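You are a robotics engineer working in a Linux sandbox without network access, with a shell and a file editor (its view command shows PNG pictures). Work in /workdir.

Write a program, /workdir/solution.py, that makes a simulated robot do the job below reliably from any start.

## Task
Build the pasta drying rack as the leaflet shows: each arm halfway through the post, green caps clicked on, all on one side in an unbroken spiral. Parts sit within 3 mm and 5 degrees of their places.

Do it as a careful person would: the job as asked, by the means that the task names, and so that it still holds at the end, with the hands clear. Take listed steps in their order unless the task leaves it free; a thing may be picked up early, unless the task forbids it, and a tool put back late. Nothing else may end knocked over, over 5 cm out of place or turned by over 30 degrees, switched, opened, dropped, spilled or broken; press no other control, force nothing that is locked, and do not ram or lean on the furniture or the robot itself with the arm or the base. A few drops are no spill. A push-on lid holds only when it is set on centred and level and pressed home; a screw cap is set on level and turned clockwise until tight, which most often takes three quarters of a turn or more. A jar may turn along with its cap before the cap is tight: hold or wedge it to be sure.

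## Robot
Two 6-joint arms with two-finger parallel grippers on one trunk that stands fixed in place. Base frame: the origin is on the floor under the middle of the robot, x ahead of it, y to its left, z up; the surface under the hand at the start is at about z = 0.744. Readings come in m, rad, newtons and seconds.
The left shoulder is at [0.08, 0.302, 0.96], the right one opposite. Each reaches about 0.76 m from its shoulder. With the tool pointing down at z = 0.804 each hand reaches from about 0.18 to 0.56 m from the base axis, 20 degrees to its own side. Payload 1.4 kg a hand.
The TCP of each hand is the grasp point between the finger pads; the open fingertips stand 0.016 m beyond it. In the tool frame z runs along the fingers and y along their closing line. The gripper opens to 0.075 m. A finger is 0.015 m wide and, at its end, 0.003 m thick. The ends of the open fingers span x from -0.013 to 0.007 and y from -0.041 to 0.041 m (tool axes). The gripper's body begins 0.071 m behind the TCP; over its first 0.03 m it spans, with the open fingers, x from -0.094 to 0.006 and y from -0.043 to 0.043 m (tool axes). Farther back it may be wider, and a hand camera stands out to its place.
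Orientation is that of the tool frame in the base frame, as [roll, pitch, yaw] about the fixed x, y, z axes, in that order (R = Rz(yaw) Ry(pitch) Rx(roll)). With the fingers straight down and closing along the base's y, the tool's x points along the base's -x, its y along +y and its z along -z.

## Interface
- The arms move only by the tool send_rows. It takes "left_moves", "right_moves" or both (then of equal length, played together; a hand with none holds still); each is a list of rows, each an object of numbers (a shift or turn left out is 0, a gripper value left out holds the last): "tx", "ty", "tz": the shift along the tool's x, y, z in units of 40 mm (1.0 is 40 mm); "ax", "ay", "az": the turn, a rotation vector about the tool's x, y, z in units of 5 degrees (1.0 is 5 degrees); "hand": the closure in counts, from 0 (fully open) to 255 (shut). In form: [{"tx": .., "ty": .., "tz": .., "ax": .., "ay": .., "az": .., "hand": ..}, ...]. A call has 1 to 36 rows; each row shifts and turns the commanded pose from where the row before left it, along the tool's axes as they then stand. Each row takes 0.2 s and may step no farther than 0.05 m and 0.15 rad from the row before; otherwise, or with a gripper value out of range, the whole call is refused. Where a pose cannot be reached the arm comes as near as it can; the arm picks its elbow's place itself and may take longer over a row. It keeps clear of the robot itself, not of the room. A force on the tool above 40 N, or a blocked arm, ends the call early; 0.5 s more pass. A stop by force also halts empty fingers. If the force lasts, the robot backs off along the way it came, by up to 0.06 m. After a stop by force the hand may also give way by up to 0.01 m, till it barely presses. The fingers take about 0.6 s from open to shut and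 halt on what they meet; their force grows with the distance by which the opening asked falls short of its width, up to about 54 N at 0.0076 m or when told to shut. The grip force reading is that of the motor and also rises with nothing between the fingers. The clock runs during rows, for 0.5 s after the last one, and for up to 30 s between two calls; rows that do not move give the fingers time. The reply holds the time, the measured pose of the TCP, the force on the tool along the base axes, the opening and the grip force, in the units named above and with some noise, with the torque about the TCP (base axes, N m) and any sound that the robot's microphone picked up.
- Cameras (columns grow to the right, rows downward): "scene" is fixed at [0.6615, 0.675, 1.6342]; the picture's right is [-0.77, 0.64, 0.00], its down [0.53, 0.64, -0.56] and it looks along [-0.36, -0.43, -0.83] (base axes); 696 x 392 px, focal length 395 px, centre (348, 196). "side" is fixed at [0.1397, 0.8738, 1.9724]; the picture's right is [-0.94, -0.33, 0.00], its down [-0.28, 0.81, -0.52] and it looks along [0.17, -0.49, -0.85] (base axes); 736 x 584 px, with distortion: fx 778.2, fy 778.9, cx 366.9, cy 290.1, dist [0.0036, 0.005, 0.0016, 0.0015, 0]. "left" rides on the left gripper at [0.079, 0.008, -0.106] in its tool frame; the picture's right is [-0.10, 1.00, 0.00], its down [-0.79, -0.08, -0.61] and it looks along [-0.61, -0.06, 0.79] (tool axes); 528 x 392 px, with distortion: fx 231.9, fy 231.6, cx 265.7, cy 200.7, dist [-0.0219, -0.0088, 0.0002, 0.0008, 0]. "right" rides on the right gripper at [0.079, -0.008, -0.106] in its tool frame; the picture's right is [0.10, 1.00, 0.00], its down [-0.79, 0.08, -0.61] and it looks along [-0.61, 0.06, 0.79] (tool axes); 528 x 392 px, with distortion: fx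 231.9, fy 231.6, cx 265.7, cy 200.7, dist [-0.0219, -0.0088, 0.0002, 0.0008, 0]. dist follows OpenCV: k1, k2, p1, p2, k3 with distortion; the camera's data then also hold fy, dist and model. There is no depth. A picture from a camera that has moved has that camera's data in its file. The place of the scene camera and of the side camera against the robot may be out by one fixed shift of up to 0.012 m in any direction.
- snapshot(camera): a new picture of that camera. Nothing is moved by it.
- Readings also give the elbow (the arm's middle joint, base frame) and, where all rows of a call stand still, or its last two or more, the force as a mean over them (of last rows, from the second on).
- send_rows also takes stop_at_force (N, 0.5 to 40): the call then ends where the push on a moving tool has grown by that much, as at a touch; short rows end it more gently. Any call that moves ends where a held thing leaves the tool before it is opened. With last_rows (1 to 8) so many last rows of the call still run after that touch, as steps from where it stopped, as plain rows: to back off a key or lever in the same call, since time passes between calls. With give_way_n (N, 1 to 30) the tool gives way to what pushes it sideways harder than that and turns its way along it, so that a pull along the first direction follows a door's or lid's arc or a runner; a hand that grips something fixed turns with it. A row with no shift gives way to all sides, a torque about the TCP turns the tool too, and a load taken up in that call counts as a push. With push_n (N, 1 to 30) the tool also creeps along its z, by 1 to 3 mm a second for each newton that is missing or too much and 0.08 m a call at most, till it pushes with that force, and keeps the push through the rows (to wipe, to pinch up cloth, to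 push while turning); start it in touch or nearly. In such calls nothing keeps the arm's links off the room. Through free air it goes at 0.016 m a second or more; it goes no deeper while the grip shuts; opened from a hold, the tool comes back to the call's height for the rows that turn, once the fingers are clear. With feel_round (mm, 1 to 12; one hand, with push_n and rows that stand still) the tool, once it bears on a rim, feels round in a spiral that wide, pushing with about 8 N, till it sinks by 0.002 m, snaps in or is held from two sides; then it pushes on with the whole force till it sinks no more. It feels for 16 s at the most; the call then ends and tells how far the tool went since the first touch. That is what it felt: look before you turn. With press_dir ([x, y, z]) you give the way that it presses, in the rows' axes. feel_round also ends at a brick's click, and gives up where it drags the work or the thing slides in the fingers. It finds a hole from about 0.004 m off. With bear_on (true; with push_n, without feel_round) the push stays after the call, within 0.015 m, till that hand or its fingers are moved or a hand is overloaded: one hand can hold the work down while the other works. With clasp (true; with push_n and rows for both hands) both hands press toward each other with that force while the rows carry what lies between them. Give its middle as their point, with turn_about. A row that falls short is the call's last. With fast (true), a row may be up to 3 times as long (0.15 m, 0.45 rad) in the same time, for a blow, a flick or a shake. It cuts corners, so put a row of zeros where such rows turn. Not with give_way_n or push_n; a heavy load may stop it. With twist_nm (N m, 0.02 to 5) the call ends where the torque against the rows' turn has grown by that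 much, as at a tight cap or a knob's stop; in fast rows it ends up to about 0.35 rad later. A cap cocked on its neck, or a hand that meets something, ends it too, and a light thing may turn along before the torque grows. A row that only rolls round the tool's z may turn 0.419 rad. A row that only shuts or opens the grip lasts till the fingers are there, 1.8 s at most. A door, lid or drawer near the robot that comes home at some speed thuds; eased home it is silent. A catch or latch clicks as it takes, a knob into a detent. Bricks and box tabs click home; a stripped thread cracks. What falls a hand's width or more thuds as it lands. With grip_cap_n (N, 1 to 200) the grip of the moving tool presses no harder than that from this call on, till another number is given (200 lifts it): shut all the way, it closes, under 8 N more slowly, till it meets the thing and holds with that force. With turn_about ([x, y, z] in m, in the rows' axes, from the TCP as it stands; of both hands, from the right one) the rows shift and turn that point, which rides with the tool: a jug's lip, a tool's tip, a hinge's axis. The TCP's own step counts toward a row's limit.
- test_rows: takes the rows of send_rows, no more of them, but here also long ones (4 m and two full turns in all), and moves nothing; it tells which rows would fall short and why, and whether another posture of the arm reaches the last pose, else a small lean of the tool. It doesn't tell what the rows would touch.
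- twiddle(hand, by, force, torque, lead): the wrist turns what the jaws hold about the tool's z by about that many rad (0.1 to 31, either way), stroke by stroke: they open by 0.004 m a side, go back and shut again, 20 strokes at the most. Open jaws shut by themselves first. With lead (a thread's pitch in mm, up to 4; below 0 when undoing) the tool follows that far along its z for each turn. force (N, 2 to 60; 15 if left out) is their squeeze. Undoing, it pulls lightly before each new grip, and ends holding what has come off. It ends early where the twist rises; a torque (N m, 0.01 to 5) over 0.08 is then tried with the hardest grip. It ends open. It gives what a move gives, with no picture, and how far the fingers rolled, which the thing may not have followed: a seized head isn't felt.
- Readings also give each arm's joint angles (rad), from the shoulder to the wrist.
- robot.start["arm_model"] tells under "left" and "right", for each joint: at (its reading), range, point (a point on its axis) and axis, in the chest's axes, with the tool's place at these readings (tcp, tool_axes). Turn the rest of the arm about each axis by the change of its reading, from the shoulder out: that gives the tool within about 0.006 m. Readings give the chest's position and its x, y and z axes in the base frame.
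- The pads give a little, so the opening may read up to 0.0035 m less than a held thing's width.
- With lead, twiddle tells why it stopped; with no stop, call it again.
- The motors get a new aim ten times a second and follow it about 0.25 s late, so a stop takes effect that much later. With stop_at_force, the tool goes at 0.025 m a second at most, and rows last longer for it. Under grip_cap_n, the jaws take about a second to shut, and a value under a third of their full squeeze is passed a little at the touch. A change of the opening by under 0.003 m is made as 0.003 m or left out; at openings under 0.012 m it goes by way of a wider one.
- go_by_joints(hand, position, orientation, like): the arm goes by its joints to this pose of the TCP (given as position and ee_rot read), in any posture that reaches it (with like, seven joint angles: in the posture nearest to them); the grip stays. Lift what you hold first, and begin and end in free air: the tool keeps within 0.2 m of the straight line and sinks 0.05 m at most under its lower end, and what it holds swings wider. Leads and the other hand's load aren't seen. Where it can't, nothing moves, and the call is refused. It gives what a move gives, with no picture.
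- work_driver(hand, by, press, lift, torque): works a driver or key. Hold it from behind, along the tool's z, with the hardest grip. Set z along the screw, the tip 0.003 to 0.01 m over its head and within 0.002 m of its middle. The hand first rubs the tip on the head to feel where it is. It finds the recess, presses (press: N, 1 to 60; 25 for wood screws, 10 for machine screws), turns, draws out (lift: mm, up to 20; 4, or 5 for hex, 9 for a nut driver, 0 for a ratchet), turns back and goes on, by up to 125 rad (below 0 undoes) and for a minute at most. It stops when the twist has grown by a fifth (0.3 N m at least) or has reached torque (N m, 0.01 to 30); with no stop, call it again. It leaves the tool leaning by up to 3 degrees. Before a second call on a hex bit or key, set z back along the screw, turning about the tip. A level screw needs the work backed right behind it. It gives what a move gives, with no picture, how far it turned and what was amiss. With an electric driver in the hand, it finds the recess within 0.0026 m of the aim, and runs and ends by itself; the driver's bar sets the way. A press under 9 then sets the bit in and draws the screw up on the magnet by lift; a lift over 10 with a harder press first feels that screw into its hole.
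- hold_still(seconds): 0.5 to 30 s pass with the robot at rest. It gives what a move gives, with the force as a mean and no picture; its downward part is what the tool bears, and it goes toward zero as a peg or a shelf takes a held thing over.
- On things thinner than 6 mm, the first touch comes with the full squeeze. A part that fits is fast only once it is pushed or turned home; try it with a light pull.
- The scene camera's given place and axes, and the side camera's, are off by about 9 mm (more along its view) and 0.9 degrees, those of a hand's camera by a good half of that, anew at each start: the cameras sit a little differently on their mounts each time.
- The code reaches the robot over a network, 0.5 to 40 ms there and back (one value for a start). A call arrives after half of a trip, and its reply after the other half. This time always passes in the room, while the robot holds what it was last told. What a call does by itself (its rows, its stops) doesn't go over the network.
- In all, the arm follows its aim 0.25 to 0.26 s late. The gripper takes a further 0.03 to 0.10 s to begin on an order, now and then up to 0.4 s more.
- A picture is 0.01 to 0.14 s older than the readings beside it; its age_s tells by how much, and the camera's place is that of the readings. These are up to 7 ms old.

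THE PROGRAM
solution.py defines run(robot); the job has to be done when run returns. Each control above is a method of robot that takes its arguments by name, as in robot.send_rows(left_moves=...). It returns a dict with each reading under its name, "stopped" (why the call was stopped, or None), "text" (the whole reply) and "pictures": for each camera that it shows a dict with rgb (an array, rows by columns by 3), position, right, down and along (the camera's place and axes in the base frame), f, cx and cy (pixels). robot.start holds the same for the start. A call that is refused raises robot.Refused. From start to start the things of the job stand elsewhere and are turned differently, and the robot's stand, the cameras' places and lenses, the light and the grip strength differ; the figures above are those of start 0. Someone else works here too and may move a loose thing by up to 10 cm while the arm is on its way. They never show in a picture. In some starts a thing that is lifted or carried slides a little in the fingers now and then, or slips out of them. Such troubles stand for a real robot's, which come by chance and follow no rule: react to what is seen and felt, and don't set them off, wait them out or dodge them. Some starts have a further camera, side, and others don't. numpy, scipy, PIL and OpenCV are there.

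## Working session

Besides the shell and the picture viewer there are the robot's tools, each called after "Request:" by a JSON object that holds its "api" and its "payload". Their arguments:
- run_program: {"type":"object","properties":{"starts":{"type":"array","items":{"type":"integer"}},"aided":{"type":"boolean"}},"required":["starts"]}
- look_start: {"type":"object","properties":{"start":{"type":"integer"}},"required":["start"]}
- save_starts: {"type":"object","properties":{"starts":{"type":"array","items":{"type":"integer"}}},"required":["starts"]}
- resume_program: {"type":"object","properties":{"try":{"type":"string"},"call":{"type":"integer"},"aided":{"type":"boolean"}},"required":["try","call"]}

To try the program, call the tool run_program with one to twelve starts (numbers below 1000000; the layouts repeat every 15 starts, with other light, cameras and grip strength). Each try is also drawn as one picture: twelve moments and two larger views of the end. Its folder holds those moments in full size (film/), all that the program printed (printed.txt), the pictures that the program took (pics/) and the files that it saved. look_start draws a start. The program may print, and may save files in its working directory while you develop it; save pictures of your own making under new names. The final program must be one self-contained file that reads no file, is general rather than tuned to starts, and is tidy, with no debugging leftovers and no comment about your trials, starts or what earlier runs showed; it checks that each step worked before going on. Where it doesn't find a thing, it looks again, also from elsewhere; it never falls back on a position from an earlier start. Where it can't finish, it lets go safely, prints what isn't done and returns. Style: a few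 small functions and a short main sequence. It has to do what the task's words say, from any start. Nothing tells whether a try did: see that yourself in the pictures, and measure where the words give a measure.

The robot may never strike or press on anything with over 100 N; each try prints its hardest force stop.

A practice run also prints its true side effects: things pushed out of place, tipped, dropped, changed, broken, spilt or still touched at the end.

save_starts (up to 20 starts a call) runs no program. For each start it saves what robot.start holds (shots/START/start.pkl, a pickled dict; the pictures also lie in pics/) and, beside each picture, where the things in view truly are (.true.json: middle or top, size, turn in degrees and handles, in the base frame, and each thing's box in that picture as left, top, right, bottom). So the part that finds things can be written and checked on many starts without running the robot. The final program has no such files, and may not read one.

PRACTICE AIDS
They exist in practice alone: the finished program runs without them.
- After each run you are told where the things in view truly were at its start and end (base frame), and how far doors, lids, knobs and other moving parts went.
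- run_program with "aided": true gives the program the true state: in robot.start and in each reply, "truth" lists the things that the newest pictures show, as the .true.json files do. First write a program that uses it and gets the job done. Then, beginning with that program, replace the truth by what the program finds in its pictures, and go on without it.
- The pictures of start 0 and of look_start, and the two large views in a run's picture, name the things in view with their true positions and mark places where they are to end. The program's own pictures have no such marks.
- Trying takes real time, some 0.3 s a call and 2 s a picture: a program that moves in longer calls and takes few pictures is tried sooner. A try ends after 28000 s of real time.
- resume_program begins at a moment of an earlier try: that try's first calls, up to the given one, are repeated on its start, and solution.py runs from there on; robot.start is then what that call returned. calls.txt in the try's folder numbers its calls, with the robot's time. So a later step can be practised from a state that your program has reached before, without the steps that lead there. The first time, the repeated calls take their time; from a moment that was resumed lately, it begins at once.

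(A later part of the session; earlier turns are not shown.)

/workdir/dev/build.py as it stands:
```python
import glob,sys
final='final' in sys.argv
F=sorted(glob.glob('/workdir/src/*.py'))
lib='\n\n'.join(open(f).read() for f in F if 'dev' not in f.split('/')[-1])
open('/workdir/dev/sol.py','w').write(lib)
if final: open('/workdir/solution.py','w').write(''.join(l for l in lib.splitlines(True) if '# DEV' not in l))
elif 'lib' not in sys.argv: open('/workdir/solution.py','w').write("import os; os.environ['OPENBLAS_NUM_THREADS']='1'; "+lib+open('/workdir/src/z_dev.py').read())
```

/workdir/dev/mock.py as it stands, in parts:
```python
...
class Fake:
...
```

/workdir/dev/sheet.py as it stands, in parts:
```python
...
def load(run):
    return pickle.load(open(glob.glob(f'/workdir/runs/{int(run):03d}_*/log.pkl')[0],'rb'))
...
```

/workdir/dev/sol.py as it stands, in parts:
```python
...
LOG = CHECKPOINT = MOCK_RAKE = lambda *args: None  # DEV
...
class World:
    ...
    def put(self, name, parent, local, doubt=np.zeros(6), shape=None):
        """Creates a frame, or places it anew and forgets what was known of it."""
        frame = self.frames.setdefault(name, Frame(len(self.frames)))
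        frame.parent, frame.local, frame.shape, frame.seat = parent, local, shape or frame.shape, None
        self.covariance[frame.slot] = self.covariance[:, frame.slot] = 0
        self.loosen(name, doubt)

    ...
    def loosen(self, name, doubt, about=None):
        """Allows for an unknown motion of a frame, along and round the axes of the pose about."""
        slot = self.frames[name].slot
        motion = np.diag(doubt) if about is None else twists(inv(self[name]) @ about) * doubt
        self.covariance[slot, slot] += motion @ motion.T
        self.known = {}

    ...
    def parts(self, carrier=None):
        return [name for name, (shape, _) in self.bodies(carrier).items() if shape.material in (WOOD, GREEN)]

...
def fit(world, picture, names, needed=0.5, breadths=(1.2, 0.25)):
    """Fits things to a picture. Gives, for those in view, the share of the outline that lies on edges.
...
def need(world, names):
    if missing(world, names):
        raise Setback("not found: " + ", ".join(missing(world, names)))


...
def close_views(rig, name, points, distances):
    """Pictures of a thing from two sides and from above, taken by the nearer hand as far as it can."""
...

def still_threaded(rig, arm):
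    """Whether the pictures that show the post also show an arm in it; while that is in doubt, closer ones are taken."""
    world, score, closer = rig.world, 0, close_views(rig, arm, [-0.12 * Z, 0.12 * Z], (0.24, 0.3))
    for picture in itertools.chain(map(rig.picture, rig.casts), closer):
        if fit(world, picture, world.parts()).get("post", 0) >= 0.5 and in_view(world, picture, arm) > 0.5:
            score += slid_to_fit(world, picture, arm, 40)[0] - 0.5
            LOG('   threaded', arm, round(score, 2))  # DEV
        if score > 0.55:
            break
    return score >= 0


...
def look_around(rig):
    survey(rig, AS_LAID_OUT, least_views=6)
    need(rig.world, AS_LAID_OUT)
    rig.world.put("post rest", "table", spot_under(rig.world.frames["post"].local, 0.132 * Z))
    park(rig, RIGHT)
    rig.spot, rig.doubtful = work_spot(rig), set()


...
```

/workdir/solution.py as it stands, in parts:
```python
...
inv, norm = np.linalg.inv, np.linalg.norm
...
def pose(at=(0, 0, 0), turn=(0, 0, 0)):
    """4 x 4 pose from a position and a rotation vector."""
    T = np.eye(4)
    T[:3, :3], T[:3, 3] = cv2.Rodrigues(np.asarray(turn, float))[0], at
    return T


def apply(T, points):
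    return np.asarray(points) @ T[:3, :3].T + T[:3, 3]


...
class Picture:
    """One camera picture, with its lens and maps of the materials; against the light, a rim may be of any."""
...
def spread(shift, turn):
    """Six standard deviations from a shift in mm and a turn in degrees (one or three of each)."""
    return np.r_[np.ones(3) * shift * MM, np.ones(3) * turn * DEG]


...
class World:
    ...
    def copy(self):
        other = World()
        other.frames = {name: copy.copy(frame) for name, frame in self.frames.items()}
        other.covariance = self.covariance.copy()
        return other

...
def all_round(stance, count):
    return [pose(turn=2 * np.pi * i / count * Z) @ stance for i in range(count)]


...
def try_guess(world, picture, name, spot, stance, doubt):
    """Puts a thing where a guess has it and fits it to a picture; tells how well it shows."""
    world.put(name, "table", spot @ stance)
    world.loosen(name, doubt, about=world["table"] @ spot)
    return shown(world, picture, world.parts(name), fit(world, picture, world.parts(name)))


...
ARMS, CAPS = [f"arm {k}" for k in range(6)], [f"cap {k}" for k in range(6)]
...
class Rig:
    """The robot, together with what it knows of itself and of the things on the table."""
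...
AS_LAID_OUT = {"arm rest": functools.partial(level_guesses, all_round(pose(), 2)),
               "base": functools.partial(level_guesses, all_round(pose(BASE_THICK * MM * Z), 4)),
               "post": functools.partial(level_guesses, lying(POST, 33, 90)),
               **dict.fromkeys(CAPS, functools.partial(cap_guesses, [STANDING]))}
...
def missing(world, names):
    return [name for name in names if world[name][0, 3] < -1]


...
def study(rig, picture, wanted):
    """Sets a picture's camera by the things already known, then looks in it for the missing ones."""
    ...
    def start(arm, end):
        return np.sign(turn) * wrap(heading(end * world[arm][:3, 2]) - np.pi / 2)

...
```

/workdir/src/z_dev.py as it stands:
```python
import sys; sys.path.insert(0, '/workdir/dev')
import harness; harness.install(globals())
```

View /workdir/tmp/a.png

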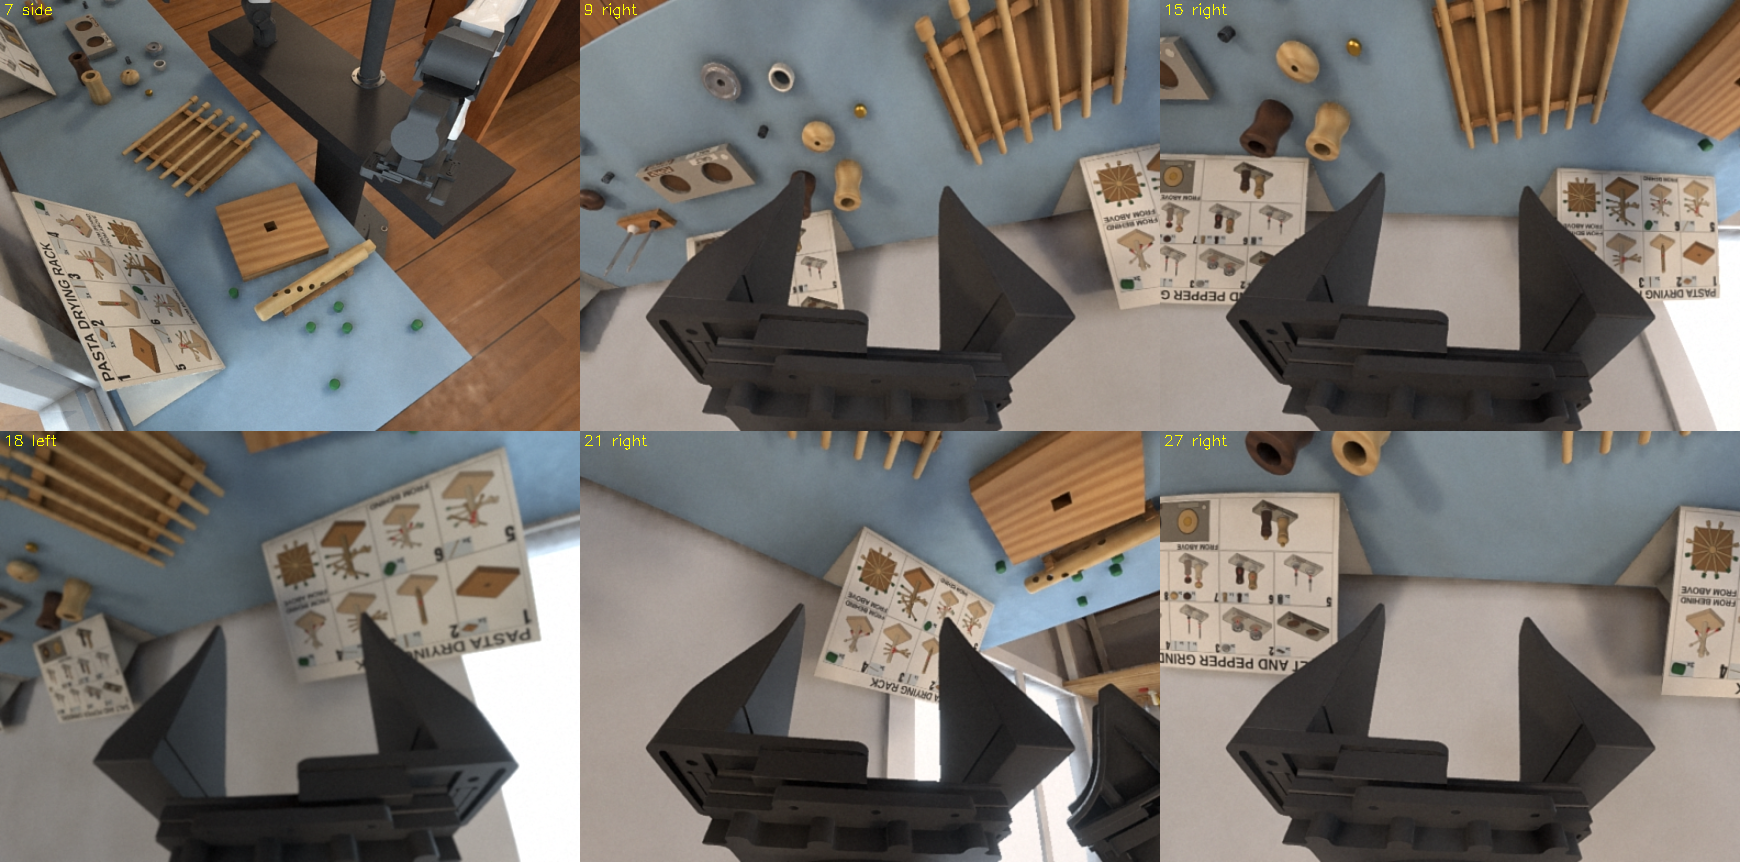

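```bash
cd /workdir && sed -n '/^class Picture/,$p' src/c_vision.py; grep -n "def \|^class " src/c_vision.py | head -50
```

```text
class Picture:
    """One camera picture, with its lens and maps of the materials; against the light, a rim may be of any."""

    def __init__(self, camera, data, cast=0.0):
        self.camera = camera + " camera"
        axes = Rotation.from_matrix(np.array([data["right"], data["down"], data["along"]]).T)
        self.given_pose = pose(data["position"], axes.as_rotvec())
        self.focal = np.array([data["f"], data.get("fy", data["f"])])
        self.centre = np.array([data["cx"], data["cy"]]) - 0.5
        self.distortion = data.get("dist", np.zeros(5))
        self.rgb = np.asarray(data["rgb"], np.float32)
        self.size = np.array(self.rgb.shape[1::-1])
        self.light = cv2.GaussianBlur((self.rgb / 255) ** GAMMA, (0, 0), 0.7)
        level, warmth, green = hues(cv2.GaussianBlur(self.rgb, (0, 0), 0.8))
        self.material = np.dstack([(warmth - cast - 0.06) / 0.18, (green - np.maximum(warmth / 2 - 0.03, 0.045)) / 0.1,
                                   (140 - level) / 50, np.minimum(cast - warmth - 0.09, 0.16 - green) / 0.1]).clip(0, 1)
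        backlit = (cv2.dilate(level, np.ones((9, 9))) > 245) & (level < 160)
        self.rim_material = np.maximum(self.material, 0.5 * np.float32(backlit[..., None]))

    def project(self, points):
        """Pixels of points given in the camera's axes; those outside its cone land far away."""
        k1, k2, p1, p2, k3 = self.distortion
        x, y = points[:, :2].T / np.maximum(points[:, 2], 1e-4)
        r2 = x * x + y * y
        gain = 1 + r2 * (k1 + r2 * (k2 + r2 * k3))
        lens = np.c_[x * gain + 2 * p1 * x * y + p2 * (r2 + 2 * x * x),
                     y * gain + p1 * (r2 + 2 * y * y) + 2 * p2 * x * y]
        return np.where((r2 < 2.9)[:, None], lens * self.focal + self.centre, -1e3)

    def holds(self, pixels, border=4):
        return ((pixels > border) & (pixels < self.size - 1 - border)).all(1)

    def edge_distance(self):
        """Quarter pixels to the nearest edge, and to the nearest change of material, by material and direction."""
        colours = cv2.GaussianBlur(self.rgb, (0, 0), 0.9) @ OPPONENT
        dx, dy = (cv2.Sobel(colours, -1, i, 1 - i).astype(np.int16) for i in (1, 0))
        rows, columns = np.nonzero(cv2.Canny(dx, dy, 20, 36, L2gradient=True)[3:-3, 3:-3]) + np.array(3)
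        slopes = np.dstack([dx[rows, columns], dy[rows, columns]]).astype(float)
        normals = unit(slopes[np.arange(len(rows)), norm(slopes, axis=2).argmax(1)])
        normals, rows, columns = np.vstack([normals, -normals]), np.tile(rows, 2), np.tile(columns, 2)
        right, down = np.rint(2.2 * normals.T).astype(int)
        inner, outer = (self.rim_material[rows + side * down, columns + side * right] for side in (-1, 1))
        maps = np.ones((2, BLUE, DIRECTIONS, *self.size[::-1]), np.uint8)
        for direction in range(DIRECTIONS):
            facing = np.abs(wrap(heading(normals.T) - direction * 2 * np.pi / DIRECTIONS)) < 27 * DEG
            for change, material in np.ndindex(2, BLUE):
                chosen = facing & (inner[:, material] - change * outer[:, material] > 0.4)
                plane = maps[change, material, direction]
                plane[rows[chosen], columns[chosen]] = 0
                plane[:] = np.minimum(cv2.distanceTransform(plane, cv2.DIST_L2, 3), 63) * 4
        return maps

    def edge_profiles(self, outline, steps):
        """The picture's slope at these steps across each outline point, and how like the thing's border it is."""
        along = outline.normals[:, None, ::-1] * [1.2, -1.2]

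        def across(image, shift):
            at = outline.pixels[:, None] + outline.normals[:, None] * (steps + shift)[:, None]
            return sum(sample(image, at + side * along) for side in (-1, 0, 1)) / 3

        outer, inner = across(self.light, 0.75), across(self.light, -0.75)
        slope = norm((outer - inner) @ OPPONENT, axis=2)
        contrast = 255 * norm((outer ** (1 / GAMMA) - inner ** (1 / GAMMA)) @ OPPONENT, axis=2)
        peak = slope >= cv2.dilate(slope, np.ones((1, 5)))
        peak[:, [0, -1]] = False
        inside, outside = (across(self.rim_material, shift)[np.arange(len(slope)), :, outline.materials]
                           for shift in (-2, 2))
        return slope, peak * inside * (1 - 0.3 * outside) * np.clip((contrast - 3.5) / (contrast + 6), 0, 1)


# ---------------------------------------------------------------- where everything is

def spread(shift, turn):
    """Six standard deviations from a shift in mm and a turn in degrees (one or three of each)."""
    return np.r_[np.ones(3) * shift * MM, np.ones(3) * turn * DEG]


def twists(T):
    """The 6 x 6 matrix that carries (shift, turn) from the axes of T to those of its parent."""
    R, M = T[:3, :3], np.zeros((6, 6))
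    x, y, z = T[:3, 3]
    M[:3, :3] = M[3:, 3:] = R
    M[:3, 3:] = np.array([[0, -z, y], [z, 0, -x], [-y, x, 0]]) @ R
    return M


class Frame:
    def __init__(self, index):
        self.slot = slice(6 * index, 6 * index + 6)
        self.parent = self.shape = self.seat = None
        self.reading = self.local = np.eye(4)


class World:
    """A tree of frames (joints, cameras, parts) whose errors one Kalman filter estimates together."""

    SIZE = 6 * 46

    def __init__(self):
        self.frames, self.known = {}, {}
        self.error, self.covariance = np.zeros(self.SIZE), np.zeros((self.SIZE, self.SIZE))

    def copy(self):
        other = World()
        other.frames = {name: copy.copy(frame) for name, frame in self.frames.items()}
        other.covariance = self.covariance.copy()
        return other

    def become(self, other):
        self.frames, self.covariance, self.known = other.frames, other.covariance, {}

    def put(self, name, parent, local, doubt=np.zeros(6), shape=None):
        """Creates a frame, or places it anew and forgets what was known of it."""
        frame = self.frames.setdefault(name, Frame(len(self.frames)))
        frame.parent, frame.local, frame.shape, frame.seat = parent, local, shape or frame.shape, None
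        self.covariance[frame.slot] = self.covariance[:, frame.slot] = 0
        self.loosen(name, doubt)

    def relabel(self, name, change):
        """Moves a frame by a change in its own axes, keeping what is known of its errors."""
        frame, carry = self.frames[name], twists(inv(change))
        self.covariance[frame.slot] = carry @ self.covariance[frame.slot]
        self.covariance[:, frame.slot] = self.covariance[:, frame.slot] @ carry.T
        frame.local, self.known = frame.local @ change, {}

    def loosen(self, name, doubt, about=None):
        """Allows for an unknown motion of a frame, along and round the axes of the pose about."""
        slot = self.frames[name].slot
        motion = np.diag(doubt) if about is None else twists(inv(self[name]) @ about) * doubt
        self.covariance[slot, slot] += motion @ motion.T
        self.known = {}

    def attach(self, name, parent):
        """Lets a frame ride on another parent from now on, keeping what is known of its pose."""
        frame, (T, moves), (carrier, carrier_moves) = self.frames[name], self.locate(name), self.locate(parent)
        change = np.eye(self.SIZE)
        change[frame.slot] = twists(inv(T)) @ (moves - carrier_moves)
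        self.covariance = change @ self.covariance @ change.T
        frame.parent, frame.local, self.known = parent, inv(carrier) @ T, {}

    def seat(self, name, parent, local, play):
        """Takes in that a part has come to rest on another, within some play of this pose."""
        self.attach(name, parent)
        self.frames[name].seat = parent, local, play
        self.constrain(name, parent, self[parent] @ local, 1.5 * play, self[parent] @ local)

    def unsettle(self, names, amount):
        """Allows for these things having moved by about so many mm, along with all that they jostle."""
        shaken = {carrier for name in names for carrier in self.carriers(name)}
        shaken.update(self.on("post") if "post" in shaken else [])
        for name in sorted(shaken, key=lambda name: (self.frames[name].parent in HANDS, name)):
            parent, seat = self.frames[name].parent, self.frames[name].seat
            if parent in HANDS:
                slid = min(amount, self.frames[name].shape.radius / 4 / MM)
                doubt = slid * spread((1, 0.1, 1), 0.1) + amount * spread(0, 0.7 * Y)
                self.loosen(name, doubt, about=self[parent] @ pose(PINCH))
                if seat:
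                    self.constrain(name, seat[0], self[seat[0]] @ seat[1], 3 * seat[2], self[seat[0]] @ seat[1])
            elif seat:
                self.loosen(name, np.minimum(amount * spread(1, 0.4), seat[2]))
                self.seat(name, *seat)
            else:
                self.loosen(name, amount * spread((1, 1, 0), 0.4 * Z), about=pose(self[name][:3, 3]))

    def carriers(self, name):
        """A thing and those that it rests on, down to the table or a hand."""
        parent, seat = self.frames[name].parent, self.frames[name].seat
        return [] if name in (*HANDS, "table") else [name] + self.carriers(seat[0] if seat else parent)

    def on(self, parent):
        return [name for name in self.parts() if self.frames[name].parent == parent]

    def read(self, name, reading):
        self.frames[name].reading, self.known = reading, {}

    def locate(self, name):
        """A frame's pose, and its twist for a change of each number of the state."""
        if name is None:
            return np.eye(4), np.zeros((6, self.SIZE))
        if name not in self.known:
            frame = self.frames[name]
            T, moves = self.locate(frame.parent)
            T, moves = T @ frame.reading @ frame.local @ pose(*self.error[frame.slot].reshape(2, 3)), moves.copy()
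            moves[:, frame.slot] = twists(T)
            self.known[name] = T, moves
        return self.known[name]

    def __getitem__(self, name):
        return self.locate(name)[0]

    def doubt(self, name):
        return np.sqrt(self.covariance.diagonal()[self.frames[name].slot].clip(0))

    def rides_on(self, name, carrier):
        return name == carrier or name is not None and self.rides_on(self.frames[name].parent, carrier)

    def bodies(self, carrier=None):
        return {name: (frame.shape, self[name]) for name, frame in self.frames.items()
                if frame.shape and self.rides_on(name, carrier)}

    def parts(self, carrier=None):
        return [name for name, (shape, _) in self.bodies(carrier).items() if shape.material in (WOOD, GREEN)]

    def assume(self, error):
        self.error, self.known = error, {}

    def solve(self, jacobian, misfit):
        """State error and covariance after measurements that are scaled to unit noise."""
        used = np.flatnonzero(np.abs(jacobian).sum(0) * self.covariance.diagonal() > 0)
        J, P = jacobian[:, used], self.covariance[:, used]
        gain = P @ inv(np.eye(len(used)) + J.T @ J @ P[used])
        return gain @ (J.T @ misfit), self.covariance - gain @ (J.T @ J) @ P.T

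    def commit(self, error, covariance):
        for frame in self.frames.values():
            frame.local = frame.local @ pose(*error[frame.slot].reshape(2, 3))
        self.covariance = (covariance + covariance.T) / 2
        self.assume(np.zeros(self.SIZE))

    def constrain(self, name, other, wanted, doubt, about):
        """Takes in that a frame has the wanted pose against another, within doubt along the axes of about."""
        (T, moves), other_moves = self.locate(name), self.locate(other)[1]
        jacobian = twists(inv(about)) @ (moves - other_moves)
        self.commit(*self.solve(jacobian / doubt[:, None], offset(about, wanted @ inv(T) @ about) / doubt))

    def hidden(self, eye, points, shapes=None):
        """Which of the points something (of one of these shapes) covers, seen from eye."""
        covered, rays = np.zeros(len(points), bool), unit(points - eye)
        for shape, T in self.bodies().values():
            if shapes and shape not in shapes:
                continue
            towards = apply(T, shape.centre) - eye
            near = ~covered & (towards @ towards - np.maximum(rays @ towards, 0) ** 2 < shape.radius**2)
            if near.any():
                local = apply(inv(T), np.vstack([eye, points[near]]))
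                covered[near] = np.any([s.hides(local[0], local[1:]) for s in shape.solids], axis=0)
        return covered


# ---------------------------------------------------------------- fitting outlines to pictures

class Outline:
    """The visible outline of some things in a picture, and how it moves with the world's state."""

    def __init__(self, world, picture, names):
        camera, camera_moves = world.locate(picture.camera)
        eye, to_camera = camera[:3, 3], inv(camera)
        edges = [self.edges_in_view(world.frames[name].shape, world[name], picture, camera) for name in names]
        owners = np.repeat(np.arange(len(names)), [len(e) for e in edges])
        points, first, second = np.vstack(edges).transpose(1, 0, 2)
        facing = np.sum(first * (eye - points), axis=1, keepdims=True) > 0
        front, back = np.where(facing, first, second), np.where(facing, second, first)
        along = np.cross(front, back)
        out = unit(np.cross(along, points - eye))
        out *= np.sign(np.sum(out * np.cross(along, front), axis=1, keepdims=True))
        pixels = picture.project(apply(to_camera, points))
        slope = np.stack([picture.project(apply(to_camera, points + 1e-5 * axis)) - pixels
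                          for axis in (X, Y, Z)], axis=2) / 1e-5
        normals = unit(np.einsum("nij,nj->ni", slope, along)[:, ::-1] * [1, -1])
        scale = np.einsum("ni,nij,nj->n", normals, slope, out)[:, None]
        lifted = points + (unit(eye - points) + front) * 0.0003
        beside = 2 * out / np.maximum(np.abs(scale), 1)
        beside += front * np.maximum(-np.sum(beside * front, axis=1, keepdims=True), 0)
        materials = np.array([world.frames[name].shape.material for name in names])[owners]
        beyond = eye + 2 * unit(lifted + beside - eye)
        seen = ~world.hidden(eye, np.vstack([lifted, lifted + beside])).reshape(2, -1).any(0)
        seen[materials == BLACK] &= ~world.hidden(eye, beyond[materials == BLACK], FINGERS.values())
        self.owners, self.pixels, self.normals = owners[seen], pixels[seen], (normals * np.sign(scale))[seen]
        self.materials = materials[seen]
        glossy_end = np.sum(front * np.array([world[name][:3, 2] for name in names])[owners], axis=1)[seen] > 0.5
        wood_behind = world.hidden(eye, beyond[seen], (POST, ARM))
        self.faint = (self.materials == WOOD) & wood_behind | (self.materials == GREEN) & glossy_end
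        slope = np.dstack([slope, np.cross(points[:, None], slope)])[seen]
        self.motion = np.vstack([slope[self.owners == i] @ (world.locate(name)[1] - camera_moves)
                                 for i, name in enumerate(names)])
        self.points, self.out, self.scale = points[seen], out[seen], np.abs(scale[seen, 0])  # DEV

    @staticmethod
    def edges_in_view(shape, T, picture, camera):
        edges = shape.outline(apply(inv(T), camera[:3, 3])) @ T[:3, :3].T
        edges[:, 0] += T[:3, 3]
        pixels = picture.project(apply(inv(camera), edges[:, 0]))
        keep = np.unique(np.round(pixels / 4) @ [1, 1000], return_index=True)[1]
        return edges[keep[picture.holds(pixels[keep])]]


def search(world, picture, outline, breadth):
    """Moves the estimate to where the outline lies best on edges, by narrowing random trials."""
    random, weights = np.random.default_rng(0), np.bincount(outline.owners)[outline.owners] ** -0.5
    rows = random.choice(len(weights), min(len(weights), 250), replace=False, p=weights / weights.sum())
    motion = outline.motion[rows].reshape(-1, world.SIZE)
    used = np.flatnonzero(np.abs(motion).sum(0) * world.covariance.diagonal() > 0)
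    values, vectors = np.linalg.eigh(world.covariance[np.ix_(used, used)])
    root = world.covariance[:, used] @ vectors[:, values > 1e-12] / np.sqrt(values[values > 1e-12])
    values, modes = np.linalg.eigh((motion @ root).T @ (motion @ root) / len(rows))
    reach = np.percentile(norm(motion @ root, axis=1), 90) * breadth
    if reach < 0.7 or values.max() <= 0.04:
        return
    basis, sizes = root @ modes[:, values > 0.04], np.sqrt(values[values > 0.04])
    effect = (motion @ basis).T
    here = np.linalg.lstsq(effect.T, motion @ world.error, rcond=None)[0]
    directions = np.rint(heading(outline.normals[rows].T) * DIRECTIONS / 2 / np.pi).astype(int) % DIRECTIONS
    trials = random.normal(size=(2000, len(sizes))) * breadth
    for blur in np.geomspace(max(reach / 2.5, 1.6), 1.1, 8):
        pixels = outline.pixels[rows] + (trials @ effect).reshape(len(trials), -1, 2)
        x, y = np.clip(np.rint(pixels), 0, picture.size - 1).astype(int).transpose(2, 0, 1)
        nearness = np.exp(-0.5 * (np.arange(256) / 4 / blur) ** 2)
        edge, border = nearness[picture.edge_distance[:, outline.materials[rows], directions, y, x]].mean(2)
        best = trials[np.argsort(0.002 * np.sum((trials + here) ** 2, axis=1) - 0.6 * edge - 0.4 * border)[:25]]
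        step = np.minimum(1.2 * blur / sizes / np.sqrt(len(sizes)), 0.6)
        trials = np.vstack([best, np.repeat(best, 16, axis=0) + random.normal(size=(400, len(sizes))) * step])
    world.assume(world.error + basis @ best[0])


def refine(world, picture, outline):
    """One Gauss-Newton step toward the nearest edges; gives the covariance and each point's miss."""
    steps = np.arange(-4, 4.1, 0.5)
    slope, strength = picture.edge_profiles(outline, steps)
    rows, best = np.arange(len(strength)), np.argmax(strength * np.exp(-steps**2 / 12), axis=1)
    before, at, after = (slope[rows, np.clip(best + i, 0, len(steps) - 1)] for i in (-1, 0, 1))
    miss = steps[best] + 0.25 * (after - before) / np.maximum(2 * at - before - after, 1e-4)
    miss = np.where(strength[rows, best] > 0.06, miss, 9)
    jacobian = np.einsum("ni,nij->nj", outline.normals, outline.motion)
    misfit = miss + jacobian @ world.error
    shared_bias = np.c_[0.3 * (outline.owners[:, None] == np.unique(outline.owners)), 0.15 * outline.normals]
    for tolerance in (4.0, 2.5, 1.8):
        weight = np.clip(1 - (miss / tolerance) ** 2, 0, 1) * strength[rows, best] / 0.7
        ways, sizes, _ = np.linalg.svd(shared_bias * weight[:, None], full_matrices=False)
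        system = np.c_[jacobian, misfit] * weight[:, None]
        system -= ways * (1 - 1 / np.hypot(1, sizes)) @ (ways.T @ system)
        error, covariance = world.solve(system[:, :-1], system[:, -1])
        miss = misfit - jacobian @ error
    world.assume(error)
    return covariance, miss


def fit(world, picture, names, needed=0.5, breadths=(1.2, 0.25)):
    """Fits things to a picture. Gives, for those in view, the share of the outline that lies on edges.

    Only things that reach the needed share change the estimate."""
    trial = world.copy()
    for breadth in (*breadths, None, None):
        outline = Outline(trial, picture, names)
        if len(outline.pixels) < 6:
            return {}
        if breadth:
            search(trial, picture, outline, breadth)
        else:
            covariance, miss = refine(trial, picture, outline)
    hits, points = np.abs(miss) < 1.2, {name: outline.owners == i for i, name in enumerate(names)}
    weights = np.where(outline.faint & ~hits, 0.25, 1)
    shares = {name: np.average(hits[own], weights=weights[own]) for name, own in points.items() if own.sum() >= 6}
    good = [name for name in shares if shares[name] >= needed]
    TRACE(trial, picture, names, outline, miss, shares)  # DEV
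    if len(good) == len(shares) > 0:
        world.commit(trial.error, covariance)
    elif sum(points[name].sum() for name in good) > 0.35 * len(miss):
        shares.update(fit(world, picture, good, needed, breadths))
    else:
        shares = {name: min(share, 0.9 * needed) for name, share in shares.items()}
    return shares


def fit_nearby(world, picture, name):
    """Seeks a thing near its expected place: alone, and together with all that it is joined to."""
    joined = sorted({part for carrier in world.carriers(name) for part in world.parts(carrier)})
    for amount, sought in itertools.product((3, 9), (joined, [name])):
        trial = world.copy()
        trial.unsettle([name], amount)
        if fit(trial, picture, sought, needed=0.6).get(name, 0) >= 0.6:
            world.become(trial)
            return True
    return False


def slid_to_fit(world, picture, name, amount):
    """How well a rod fits a picture if it may slide lengthwise by about so many mm, and the world in which it has."""
    trial = world.copy()
    trial.loosen(name, spread(amount * Z, 0))
    return min(fit(trial, picture, trial.parts(name)).values(), default=0), trial
def TRACE(*args): pass  # DEV
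8:def sample(image, pixels):
12:def hues(rgb):
19:def colour_cast(data):
25:class Picture:
28:    def __init__(self, camera, data, cast=0.0):
44:    def project(self, points):
54:    def holds(self, pixels, border=4):
58:    def edge_distance(self):
78:    def edge_profiles(self, outline, steps):
82:        def across(image, shift):
98:def spread(shift, turn):
103:def twists(T):
112:class Frame:
113:    def __init__(self, index):
119:class World:
124:    def __init__(self):
128:    def copy(self):
134:    def become(self, other):
137:    def put(self, name, parent, local, doubt=np.zeros(6), shape=None):
144:    def relabel(self, name, change):
151:    def loosen(self, name, doubt, about=None):
158:    def attach(self, name, parent):
166:    def seat(self, name, parent, local, play):
172:    def unsettle(self, names, amount):
190:    def carriers(self, name):
195:    def on(self, parent):
198:    def read(self, name, reading):
201:    def locate(self, name):
213:    def __getitem__(self, name):
216:    def doubt(self, name):
219:    def rides_on(self, name, carrier):
222:    def bodies(self, carrier=None):
226:    def parts(self, carrier=None):
229:    def assume(self, error):
232:    def solve(self, jacobian, misfit):
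239:    def commit(self, error, covariance):
245:    def constrain(self, name, other, wanted, doubt, about):
251:    def hidden(self, eye, points, shapes=None):
267:class Outline:
270:    def __init__(self, world, picture, names):
304:    def edges_in_view(shape, T, picture, camera):
312:def search(world, picture, outline, breadth):
340:def refine(world, picture, outline):
362:def fit(world, picture, names, needed=0.5, breadths=(1.2, 0.25)):
389:def fit_nearby(world, picture, name):
401:def slid_to_fit(world, picture, name, amount):
406:def TRACE(*args): pass  # DEV
```

```bash
cd /workdir && sed -n 1,60p dev/mock.py | cut -c1-220; sed -n '/def look_from/,/def cross_views/p;/def picture/,/def look_from/p' src/g_rig.py; cat dev/e
```

```text
"""kinematics-only dry run of the planning on saved starts: python3 mock.py "[starts]" [v]"""
from cal import *
import cal,types,traceback,harness,os
from lay import truth
sol.TRACE=lambda *a:0
class Fake:
    Refused=RuntimeError
    def __init__(s,st):
        s.start=st; s.aim={h:tool_reading(st,h) for h in HANDS}; s.q={h:joints(FOOT[h],s.aim[h]) for h in HANDS}; s.w=dict.fromkeys(HANDS,.075); s.t=0; s.n=0
    def reply(s,text=''):
        r=dict(stopped=None,text=text,time_s=s.t); s.n+=1
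        for h in HANDS:
            T=link_poses(FOOT[h],s.q[h])[-1]; r[h+'_position']=T[:3,3]; r[h+'_ee_rot']=Rotation.from_matrix(T[:3,:3]).as_euler('xyz'); r[h+'_grip_width']=s.w[h]; r[h+'_joint angles']=s.q[h]; r[h+'_ft_force']=[0,0,0]
        return r
    def go_by_joints(s,hand,position,orientation,**k): s.aim[hand]=link_poses(FOOT[hand],s.q[hand])[-1]; return s.reply()
    def hold_still(s,seconds): s.t+=seconds; return s.reply()
    def send_rows(s,**kw):
        for h in HANDS:
            for r in kw.get(h+'_moves',[]):
                v=np.array([r.get(k,0) for k in('tx','ty','tz','ax','ay','az')])*np.repeat([.04,5*DEG],3); assert norm(v[:3])<.05 and norm(v[3:])<.15,v
                s.aim[h]=s.aim[h]@pose(v[:3],v[3:]); a=joints(FOOT[h],s.aim[h]); s.q[h]=np.clip(s.q[h],a-STICTION,a+STICTION); s.t+=.2
                if 'hand' in r: s.w[h]=.075*(1-r['hand']/255)
        s.t+=.5; return s.reply('snap' if len(kw)==2 else '')
def make(s):
    if isinstance(s,str):
        import t37; rig,st=t37.load(s,'step1'); rig.terrain.add(rig.world,Picture('scene',st['pictures']['scene'],rig.casts['scene'])); return rig
    st=pickle.load(open(f'/workdir/shots/{s}/start.pkl','rb')); rig=Rig(Fake(st)); w=rig.world; f=f'/workdir/tmp/mock{s}.pkl'
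    if not os.path.exists(f):
        for c in ["scene","side","left","right"]*2: study(rig,Picture(c,st['pictures'][c],rig.casts[c]),AS_LAID_OUT)
        for t in truth(s):
            if t['name']=='drying rack post' and missing(w,['post']): w.put('post','table',pose([*t['centre'][:2],0],(t['yaw']+90)*DEG*Z)@lying(POST,33,90)[0])
        for c,t in zip(CAPS,[t for t in truth(s) if t['name']=='arm end cap']): w.put(c,'table',pose([*t['centre'][:2],.011]))
        rig.terrain.add(w,Picture('scene',st['pictures']['scene'],rig.casts['scene']))
        pickle.dump((harness.wstate(w),rig.terrain.__dict__),open(f,'wb'))
    a,rig.terrain.__dict__=pickle.load(open(f,'rb')); harness.wload(w,a)
    if w['arm 0'][0,2]<0: w.put('arm rest','table',w.frames['arm rest'].local@pose(turn=np.pi*Z)); print('flipped',end=' ')
    rig.terrain.bare|=grown(footprint(w.bodies('table').values()),.045); rig.terrain.add(w,Picture('scene',st['pictures']['scene'],rig.casts['scene']))
    rig.doubtful=set(); return rig
def check(rig,camera,names,moved=1,if_in_view=0):
    if not names or if_in_view: return
    rig.robot.t+=.5; w=rig.world; o=Outline(w,Picture(camera,rig.robot.start['pictures'][camera]),names); w.covariance*=.3
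    bad=[n for i,n in enumerate(names) if (o.owners==i).sum()<6]
    if bad: raise Setback(f'unseen {bad} by {camera}')
grip0=Rig.grip
def grip(rig,hand,width):
    grip0(rig,hand,width or (.038 if rig.limbs[hand].width>.06 else .02)); rig.limbs[hand].shut=width==0; return rig.limbs[hand].width
def feel(rig,hand,target,entry,tip,depth,force,views=()):
    camera=OTHER[hand] if views else hand
    for v in views: rig.travel(camera,v); rig.check(camera,[rig.held(hand),target])
    w=rig.world; rig.check(camera,[rig.held(hand),target]); rig.glide(hand,tool_for(w,hand,rig.held(hand),w[target]@entry@pose(.008*Z)@inv(tip)))
def slid(w,p,n,a):
    w=w.copy(); w.loosen(n,spread(1,0)); return 1,w
def patch():
    Rig.check=check; Rig.grip=grip; sol.feel_in=feel; Limb.strain=lambda *a:0; Rig.picture=lambda *a:0; sol.TRIES=1; sol.slid_to_fit=slid; sol.seen_from_above=lambda rig,arm:rig.world
    keep={}
    def mr(rig,cap,d):
        keep.update({c:rig.world.frames[c].local for c in awkward_caps(rig)}); keep[cap]=pose(d)@keep[cap]
    def sv(rig,*a,**k):
        park(rig,*HANDS)
        while keep: c,T=keep.popitem(); rig.world.put(c,'table',T)
    def picture(self, camera):
        """A new picture; as it is older than its readings, the arms first have to come to rest."""
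        if not self.at_rest:
            self.take_in(self.robot.hold_still(seconds=0.5), at_rest=True)
        picture = Picture(camera, self.robot.snapshot(camera=camera)["pictures"][camera], self.casts[camera])
        if camera in HANDS:
            self.limbs[camera].sight(picture)
        return picture

    def check(self, camera, names, moved=1.0, if_in_view=False):
        """Fits all parts to a new picture. The named ones, which may have moved by so many mm, must show."""
        world, picture = self.world, self.picture(camera)
        if if_in_view:
            names = [name for name in names if len(Outline(world, picture, [name]).pixels) >= 10]
        world.unsettle(names, moved)
        shares = fit(world, picture, world.parts())
        for name in names:
            if shares.get(name, 0) < 0.5 and not fit_nearby(world, picture, name):
                self.doubtful.add(name)
                raise Unseen(name + " did not show where expected")
        return picture

    def viewpoint(self, hand, name, points, distances=(0.18, 0.23, 0.3), pitches=(0, 20, 40, 58, 74),
                  earlier=(), reserved=()):
        """A tool pose in which a hand's camera sees these points of a rod, keeping out of the reserved bodies."""
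        points, space = apply(self.world[name], points), self.space(hand, reserved=reserved)
        others = self.world.copy()
        others.put(hand + " foot", None, NOWHERE)
        for part in others.parts(name):
            others.frames[part].shape = None
        for T in viewpoints(self.limbs[hand], points.mean(0), self.world[name][:3, 2], distances, pitches, earlier):
            others.put(hand, None, T)
            camera = others[hand + " camera"]
            x, y, z = apply(inv(camera), points).T
            framed = (np.abs(x) < 0.95 * z) & (np.abs(y) < 0.72 * z)
            if framed.all() and not others.hidden(camera[:3, 3], points).any() and space.merit(T) > 0.012:
                return T
        raise NoWay(f"the {hand} hand gets no view of {name}")

    def look_from(self, hand, *subject, **options):
    def look_from(self, hand, *subject, **options):
        """Takes a hand to its best viewpoint and gives that."""
        view = self.viewpoint(hand, *subject, **options)
        self.travel(hand, view)
        return view

    def cross_views(self, hand, *subject, **options):
#!/bin/bash
# edit script from stdin (kept in tmp/edit.py), then build
[ "$1" = again ] || { echo "import sys; sys.path.insert(0,'/workdir/dev')"; echo "from ed import *"; cat; } > /workdir/tmp/edit.py
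rm -rf /workdir/tmp/src_bak; cp -r /workdir/src /workdir/tmp/src_bak
python3 /workdir/tmp/edit.py 2>&1 | tail -4 | cut -c1-300; [ ${PIPESTATUS[0]} = 0 ] || { cp /workdir/tmp/src_bak/* /workdir/src/; exit 1; }
python3 /workdir/dev/build.py && python3 -m py_compile /workdir/solution.py
```

```bash
cd /workdir && python3 dev/build.py >/dev/null; cp tmp/final_045.py solution.py; cat > dev/t110.py <<'E'
from mock import *
import sys
S=sorted(int(s) for s in os.listdir('/workdir/shots'))[int(sys.argv[1])::2]
for s in S:
    try: st=pickle.load(open(f'/workdir/shots/{s}/start.pkl','rb'))
    except Exception as e: print(s,'noload'); continue
    rig=Rig(Fake(st)); w=rig.world; P={c:Picture(c,st['pictures'][c],rig.casts[c]) for c in st['pictures']}
    for c in sorted(P,key=lambda c:(c in HANDS,c)): study(rig,P[c],{k:v for k,v in AS_LAID_OUT.items() if k not in CAPS})
    for name,rod in(('arm rest','arm 2'),('post','post')):
        if missing(w,[name]): print(s,name[:3],'MISSING',flush=True); continue
        wrong=w[rod][0,2]<0
        spot=pose(apply(w.frames[name].local,w.frames[name].shape.centre)*(X+Y)); stances=all_round(inv(spot)@w.frames[name].local,2)[::-1 if wrong else 1]
        print(s,name[:3],'WRONG' if wrong else 'ok',*[f"{c[:2]} "+' '.join(f"{try_guess(w.copy(),P[c],name,spot,T,spread((8,8,0),2*Z)):.2f}" for T in stances) for c in sorted(P)],flush=True)
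E
cd dev; (timeout 570 python3 t110.py 0 > ../tmp/t110a.txt 2>&1 &  timeout 570 python3 t110.py 1 > ../tmp/t110b.txt 2>&1; wait); cd ..; cat tmp/t110?.txt | grep -v "^   " > tmp/t110.txt; wc -l tmp/t110.txt; grep "WRONG\|MISS\|noload\|Error" tmp/t110.txt | head -30; head -6 tmp/t110.txt
```

```text
190 tmp/t110.txt
27 arm MISSING
61 arm MISSING
54 arm MISSING
64 arm MISSING
82 arm MISSING
0 arm ok le 0.22 0.22 ri 0.95 0.59 sc 1.04 0.91 si 0.31 0.32
0 pos ok le 1.05 0.79 ri 1.01 0.81 sc 1.08 0.88 si 1.08 0.84
2 arm ok le 0.65 0.39 ri 0.41 0.26 sc 0.58 0.65 si 1.07 0.73
2 pos ok le 0.68 0.42 ri 0.24 0.22 sc 1.01 0.86 si 1.03 0.81
4 arm ok le 0.24 0.23 ri 0.70 0.42 sc 1.02 0.77 si 0.88 0.71
4 pos ok le 0.53 0.45 ri 0.08 0.09 sc 0.80 0.71 si 1.07 0.78
```

```bash
cd /workdir && python3 - <<'E'
import numpy as np
for kind in('arm','pos'):
    R=[];per=[]
    for l in open('tmp/t110.txt'):
        t=l.split()
        if t[1]!=kind or t[2]!='ok': continue
        r=[(float(t[i+1]),float(t[i+2])) for i in range(3,len(t),3)]; R+=r
        per.append(sum(a-b for a,b in r if max(a,b)>.9))
    R=np.array(R); m=R.max(1); d=R[:,0]-R[:,1]
    for lo,hi in((0,.6),(.6,.7),(.7,.8),(.8,.9),(.9,1),(1,2)):
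        k=(m>lo)&(m<=hi); print(kind,lo,hi,k.sum(),np.round(np.sort(d[k])[:4],2),np.round(np.median(d[k]),2))
    print(np.round(np.sort(per)[:20],2))
E
sed -n '/^def viewpoints/,/^def /p' src/*.py | head -24
```

```text
arm 0 0.6 100 [-0.08 -0.08 -0.07 -0.07] 0.01
arm 0.6 0.7 28 [-0.07 -0.05 -0.03  0.  ] 0.15
arm 0.7 0.8 25 [-0.05 -0.04 -0.01  0.03] 0.22
arm 0.8 0.9 37 [0.01 0.04 0.07 0.08] 0.2
arm 0.9 1 67 [0.06 0.06 0.07 0.07] 0.2
arm 1 2 88 [0.08 0.1  0.11 0.11] 0.24
[0.   0.   0.07 0.14 0.15 0.15 0.17 0.17 0.17 0.18 0.19 0.2  0.21 0.21
 0.22 0.22 0.23 0.23 0.24 0.24]
pos 0 0.6 91 [-0.12 -0.06 -0.05 -0.03] 0.08
pos 0.6 0.7 12 [0.   0.01 0.06 0.08] 0.12
pos 0.7 0.8 24 [0.04 0.05 0.05 0.08] 0.12
pos 0.8 0.9 26 [0.05 0.06 0.06 0.08] 0.17
pos 0.9 1 41 [0.09 0.1  0.11 0.14] 0.22
pos 1 2 166 [0.07 0.11 0.13 0.15] 0.24
[0.   0.11 0.13 0.21 0.21 0.21 0.21 0.22 0.22 0.23 0.24 0.24 0.24 0.24
 0.28 0.29 0.29 0.3  0.3  0.31]
def viewpoints(limb, target, axis, distances, pitches, earlier):
    """Tool poses that aim the camera at a point of a rod; first come those across any earlier views, else the rod."""
    views = []
    for distance, yaw, pitch, aside in itertools.product(distances, range(-140, 141, 20), pitches, (-25, 0, 25)):
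        gaze = tool_pose(target, yaw * DEG, pitch * DEG) @ pose(-distance * Z)
        T = gaze @ pose(turn=aside * DEG * X) @ pose(turn=16 * DEG * Y) @ pose(-limb.mount[:3, 3])
        q = limb.angles(T)
        if leeway(q) > 0.08:
            rays = [(tool @ limb.mount)[:3, 3] - target for tool in (T, *earlier)]
            knowledge = sum((np.eye(3) - np.outer(unit(ray), unit(ray))) / (ray @ ray) for ray in rays)
            doubt, endwise = np.sqrt(np.trace(inv(knowledge + 3 * np.eye(3)))), 0 if earlier else gaze[:3, 2] @ axis
            views.append((doubt + 0.05 * span(q, limb.q) + 0.0004 * abs(aside) + 0.2 * endwise ** 2, T))
    return [T for _, T in sorted(views, key=lambda view: view[0])]


class Rig:
    """The robot, together with what it knows of itself and of the things on the table."""

    def __init__(self, robot):
        self.robot, self.reply, self.world, self.terrain = robot, robot.start, World(), Terrain()
        self.casts, self.limbs, self.threaded, self.taken_from = {}, {}, {}, {}
        self.spot, self.setbacks, self.doubtful, self.fallen = None, 0, set(), set()
        self.clicked, self.at_rest = False, True
        for camera, data in robot.start["pictures"].items():
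```

```bash
cd /workdir && dev/e <<'E'
sub('h','''def still_threaded(rig, arm):''','''def examine_ends(rig, name):
    """Finds out which way round the rods of a thing lie, which only pictures that show it well and whole can tell."""
    world, doubt, scores = rig.world, spread((8, 8, 0), 2 * Z), np.zeros(2)
    place, rod = world.frames[name].local, world.parts(name)[len(world.parts(name)) // 2]
    spot, middle = pose(apply(place, world.frames[name].shape.centre) * (X + Y)), world.frames[rod].shape.centre
    stances = all_round(inv(spot) @ place, 2)
    closer = close_views(rig, rod, [middle - 0.16 * Z, middle + 0.16 * Z], (0.3, 0.36))
    for picture in itertools.chain(map(rig.picture, rig.casts), closer):
        shares = np.array([try_guess(world.copy(), picture, name, spot, stance, doubt) for stance in stances])
        scores += shares * (shares.max() > 0.85)
        LOG('   ends', name, picture.camera, np.int32(shares * 100))  # DEV
        if np.ptp(scores) > 0.2:
            break
    if scores.argmax():
        world.put(name, "table", spot @ stances[1])
        world.loosen(name, doubt, about=world["table"] @ spot)
    fit(world, picture, world.parts())


def still_threaded(rig, arm):''')
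sub('m','''    need(rig.world, AS_LAID_OUT)
''','''    need(rig.world, AS_LAID_OUT)
    examine_ends(rig, "post")
    examine_ends(rig, "arm rest")
''')
E
cp solution.py tmp/dev_049.py
cat > solution.py <<'E'
import cv2
def run(robot):
    for c in ("scene","side","left","right"):
        r=robot.snapshot(camera=c)
        cv2.imwrite("v_%s.png"%c, r["pictures"][c]["rgb"][...,::-1])
    print({k:v for k,v in robot.start.items() if k.endswith(("_position","width"))})
E
sed -n 240,620p runs/046_start105000/calls.txt | awk '{printf "%s%s ",substr($4,1,2),($4=="snapshot"?$1:"")}' | sed 's/ho //g; s/se /./g'
```

```text
...sn244 ....sn250 .sn253 sn254 sn255 sn256 .sn259 .sn262 .....sn269 .sn272 .............go ..sn290 ..sn294 ..sn298 ....sn304 ....sn310 .sn313 sn314 sn315 sn316 .sn319 .sn322 .sn325 .sn328 .sn331 .sn334 .sn337 .sn340 .sn343 .sn346 .sn349 ...sn354 go .sn358 ..sn362 .sn365 .sn368 ...sn373 .sn376 ....sn382 .sn385 ..sn389 ..sn393 ..sn397 .sn400 sn401 .sn404 .sn407 .sn410 .sn413 ..sn417 ....sn423 .sn426 ....sn432 .sn435 .......sn444 ..sn448 ....sn454 ..sn458 ...sn463 ..sn467 ....sn473 .sn476 .....sn483 .sn486 .......sn495 .....sn502 ...sn507 ..sn511 ..sn515 ....sn521 .sn524 ....sn530 .sn533 .........sn544 ....sn550 ...sn555 ...sn560 ...sn565 ..sn569 ..sn573 ....sn579 sn580 sn581 sn582 .sn585 .sn588 .sn591 .sn594 .sn597 .sn600 .sn603 .sn606 .sn609 .sn612 .sn615 .go ...
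```

Request:
{"api": "resume_program", "payload": {"try": "046_start105000", "call": 440}}

```text
start 105000: the program ran to its end; ended at 659 s after 4 calls; force stops 0; side effects: rack arm6 is still touched; picture: runs/049_start105000/film.png
truly, at the start (base frame, m): drying rack base middle [0.411, 0.176, 0.761], turned -17.0 degrees; drying rack post middle [0.414, 0.342, 0.776], turned -95.0 degrees; drying rack arm middle [0.377, -0.06, 0.763], turned -76.0 degrees; drying rack arm middle [0.388, -0.104, 0.763], turned -76.0 degrees; drying rack arm middle [0.398, -0.147, 0.763], turned -76.0 degrees; drying rack arm middle [0.409, -0.192, 0.763], turned -76.0 degrees; drying rack arm middle [0.419, -0.235, 0.763], turned -76.0 degrees; drying rack arm middle [0.43, -0.278, 0.763], turned -76.0 degrees; arm end cap middle [0.418, 0.414, 0.754], turned -100.0 degrees; arm end cap middle [0.322, 0.543, 0.754], turned -92.0 degrees; arm end cap middle [0.532, 0.529, 0.754], turned 78.0 degrees; arm end cap middle [0.436, 0.46, 0.754], turned -40.0 degrees; arm end cap middle [0.492, 0.413, 0.754], turned -110.0 degrees; arm end cap middle [0.568, 0.252, 0.754], turned 35.0 degrees; dowel rest middle [0.407, -0.168, 0.753], turned -76.0 degrees; post rest middle [0.424, 0.341, 0.76], turned -95.0 degrees
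truly, at the end (base frame, m): drying rack base middle [0.444, 0.13, 0.761], turned -53.0 degrees; drying rack post middle [0.443, 0.131, 0.9], turned -145.0 degrees; drying rack arm middle [0.505, 0.481, 0.752], turned -121.0 degrees; drying rack arm middle [0.315, -0.182, 0.765], turned -50.0 degrees; drying rack arm middle [0.332, -0.193, 0.764], turned -48.0 degrees; drying rack arm middle [0.371, -0.218, 0.764], turned -48.0 degrees; drying rack arm middle [0.392, -0.248, 0.763], turned -42.0 degrees; drying rack arm middle [0.421, 0.106, 0.9], turned 141.0 degrees; arm end cap middle [0.418, 0.414, 0.754], turned -100.0 degrees; arm end cap middle [0.322, 0.543, 0.754], turned -92.0 degrees; arm end cap middle [0.532, 0.529, 0.754], turned 78.0 degrees; arm end cap middle [0.436, 0.46, 0.754], turned -40.0 degrees; arm end cap middle [0.492, 0.413, 0.754], turned -110.0 degrees; arm end cap middle [0.552, 0.396, 0.754], turned 54.0 degrees; post rest middle [0.424, 0.342, 0.76], turned -94.0 degrees; drying rack leaflet middle [0.752, 0.155, 0.876], turned -95.0 degrees
{'left_position': [0.5249, 0.2097, 0.9026], 'left_grip_width': 0.0437, 'right_position': [0.3596, 0.036, 0.9057], 'right_grip_width': 0.0109}
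```

```bash
cd /workdir && ls runs/049_start105000/film; python3 - <<'E'
import cv2,numpy as np,glob
d='runs/049_start105000/'
fs=sorted(glob.glob(d+'film/*'))[-5:]+[d+'v_side.png']
im=[cv2.resize(cv2.imread(f),(600,400)) for f in fs]
cv2.imwrite('tmp/a.png',np.vstack([np.hstack(im[:3]),np.hstack(im[3:])]))
E
```

```text
00_305s.png
01_322s.png
02_358s.png
03_378s.png
04_423s.png
05_446s.png
06_497s.png
07_526s.png
08_583s.png
09_615s.png
10_659s.png
11_659s.png
```

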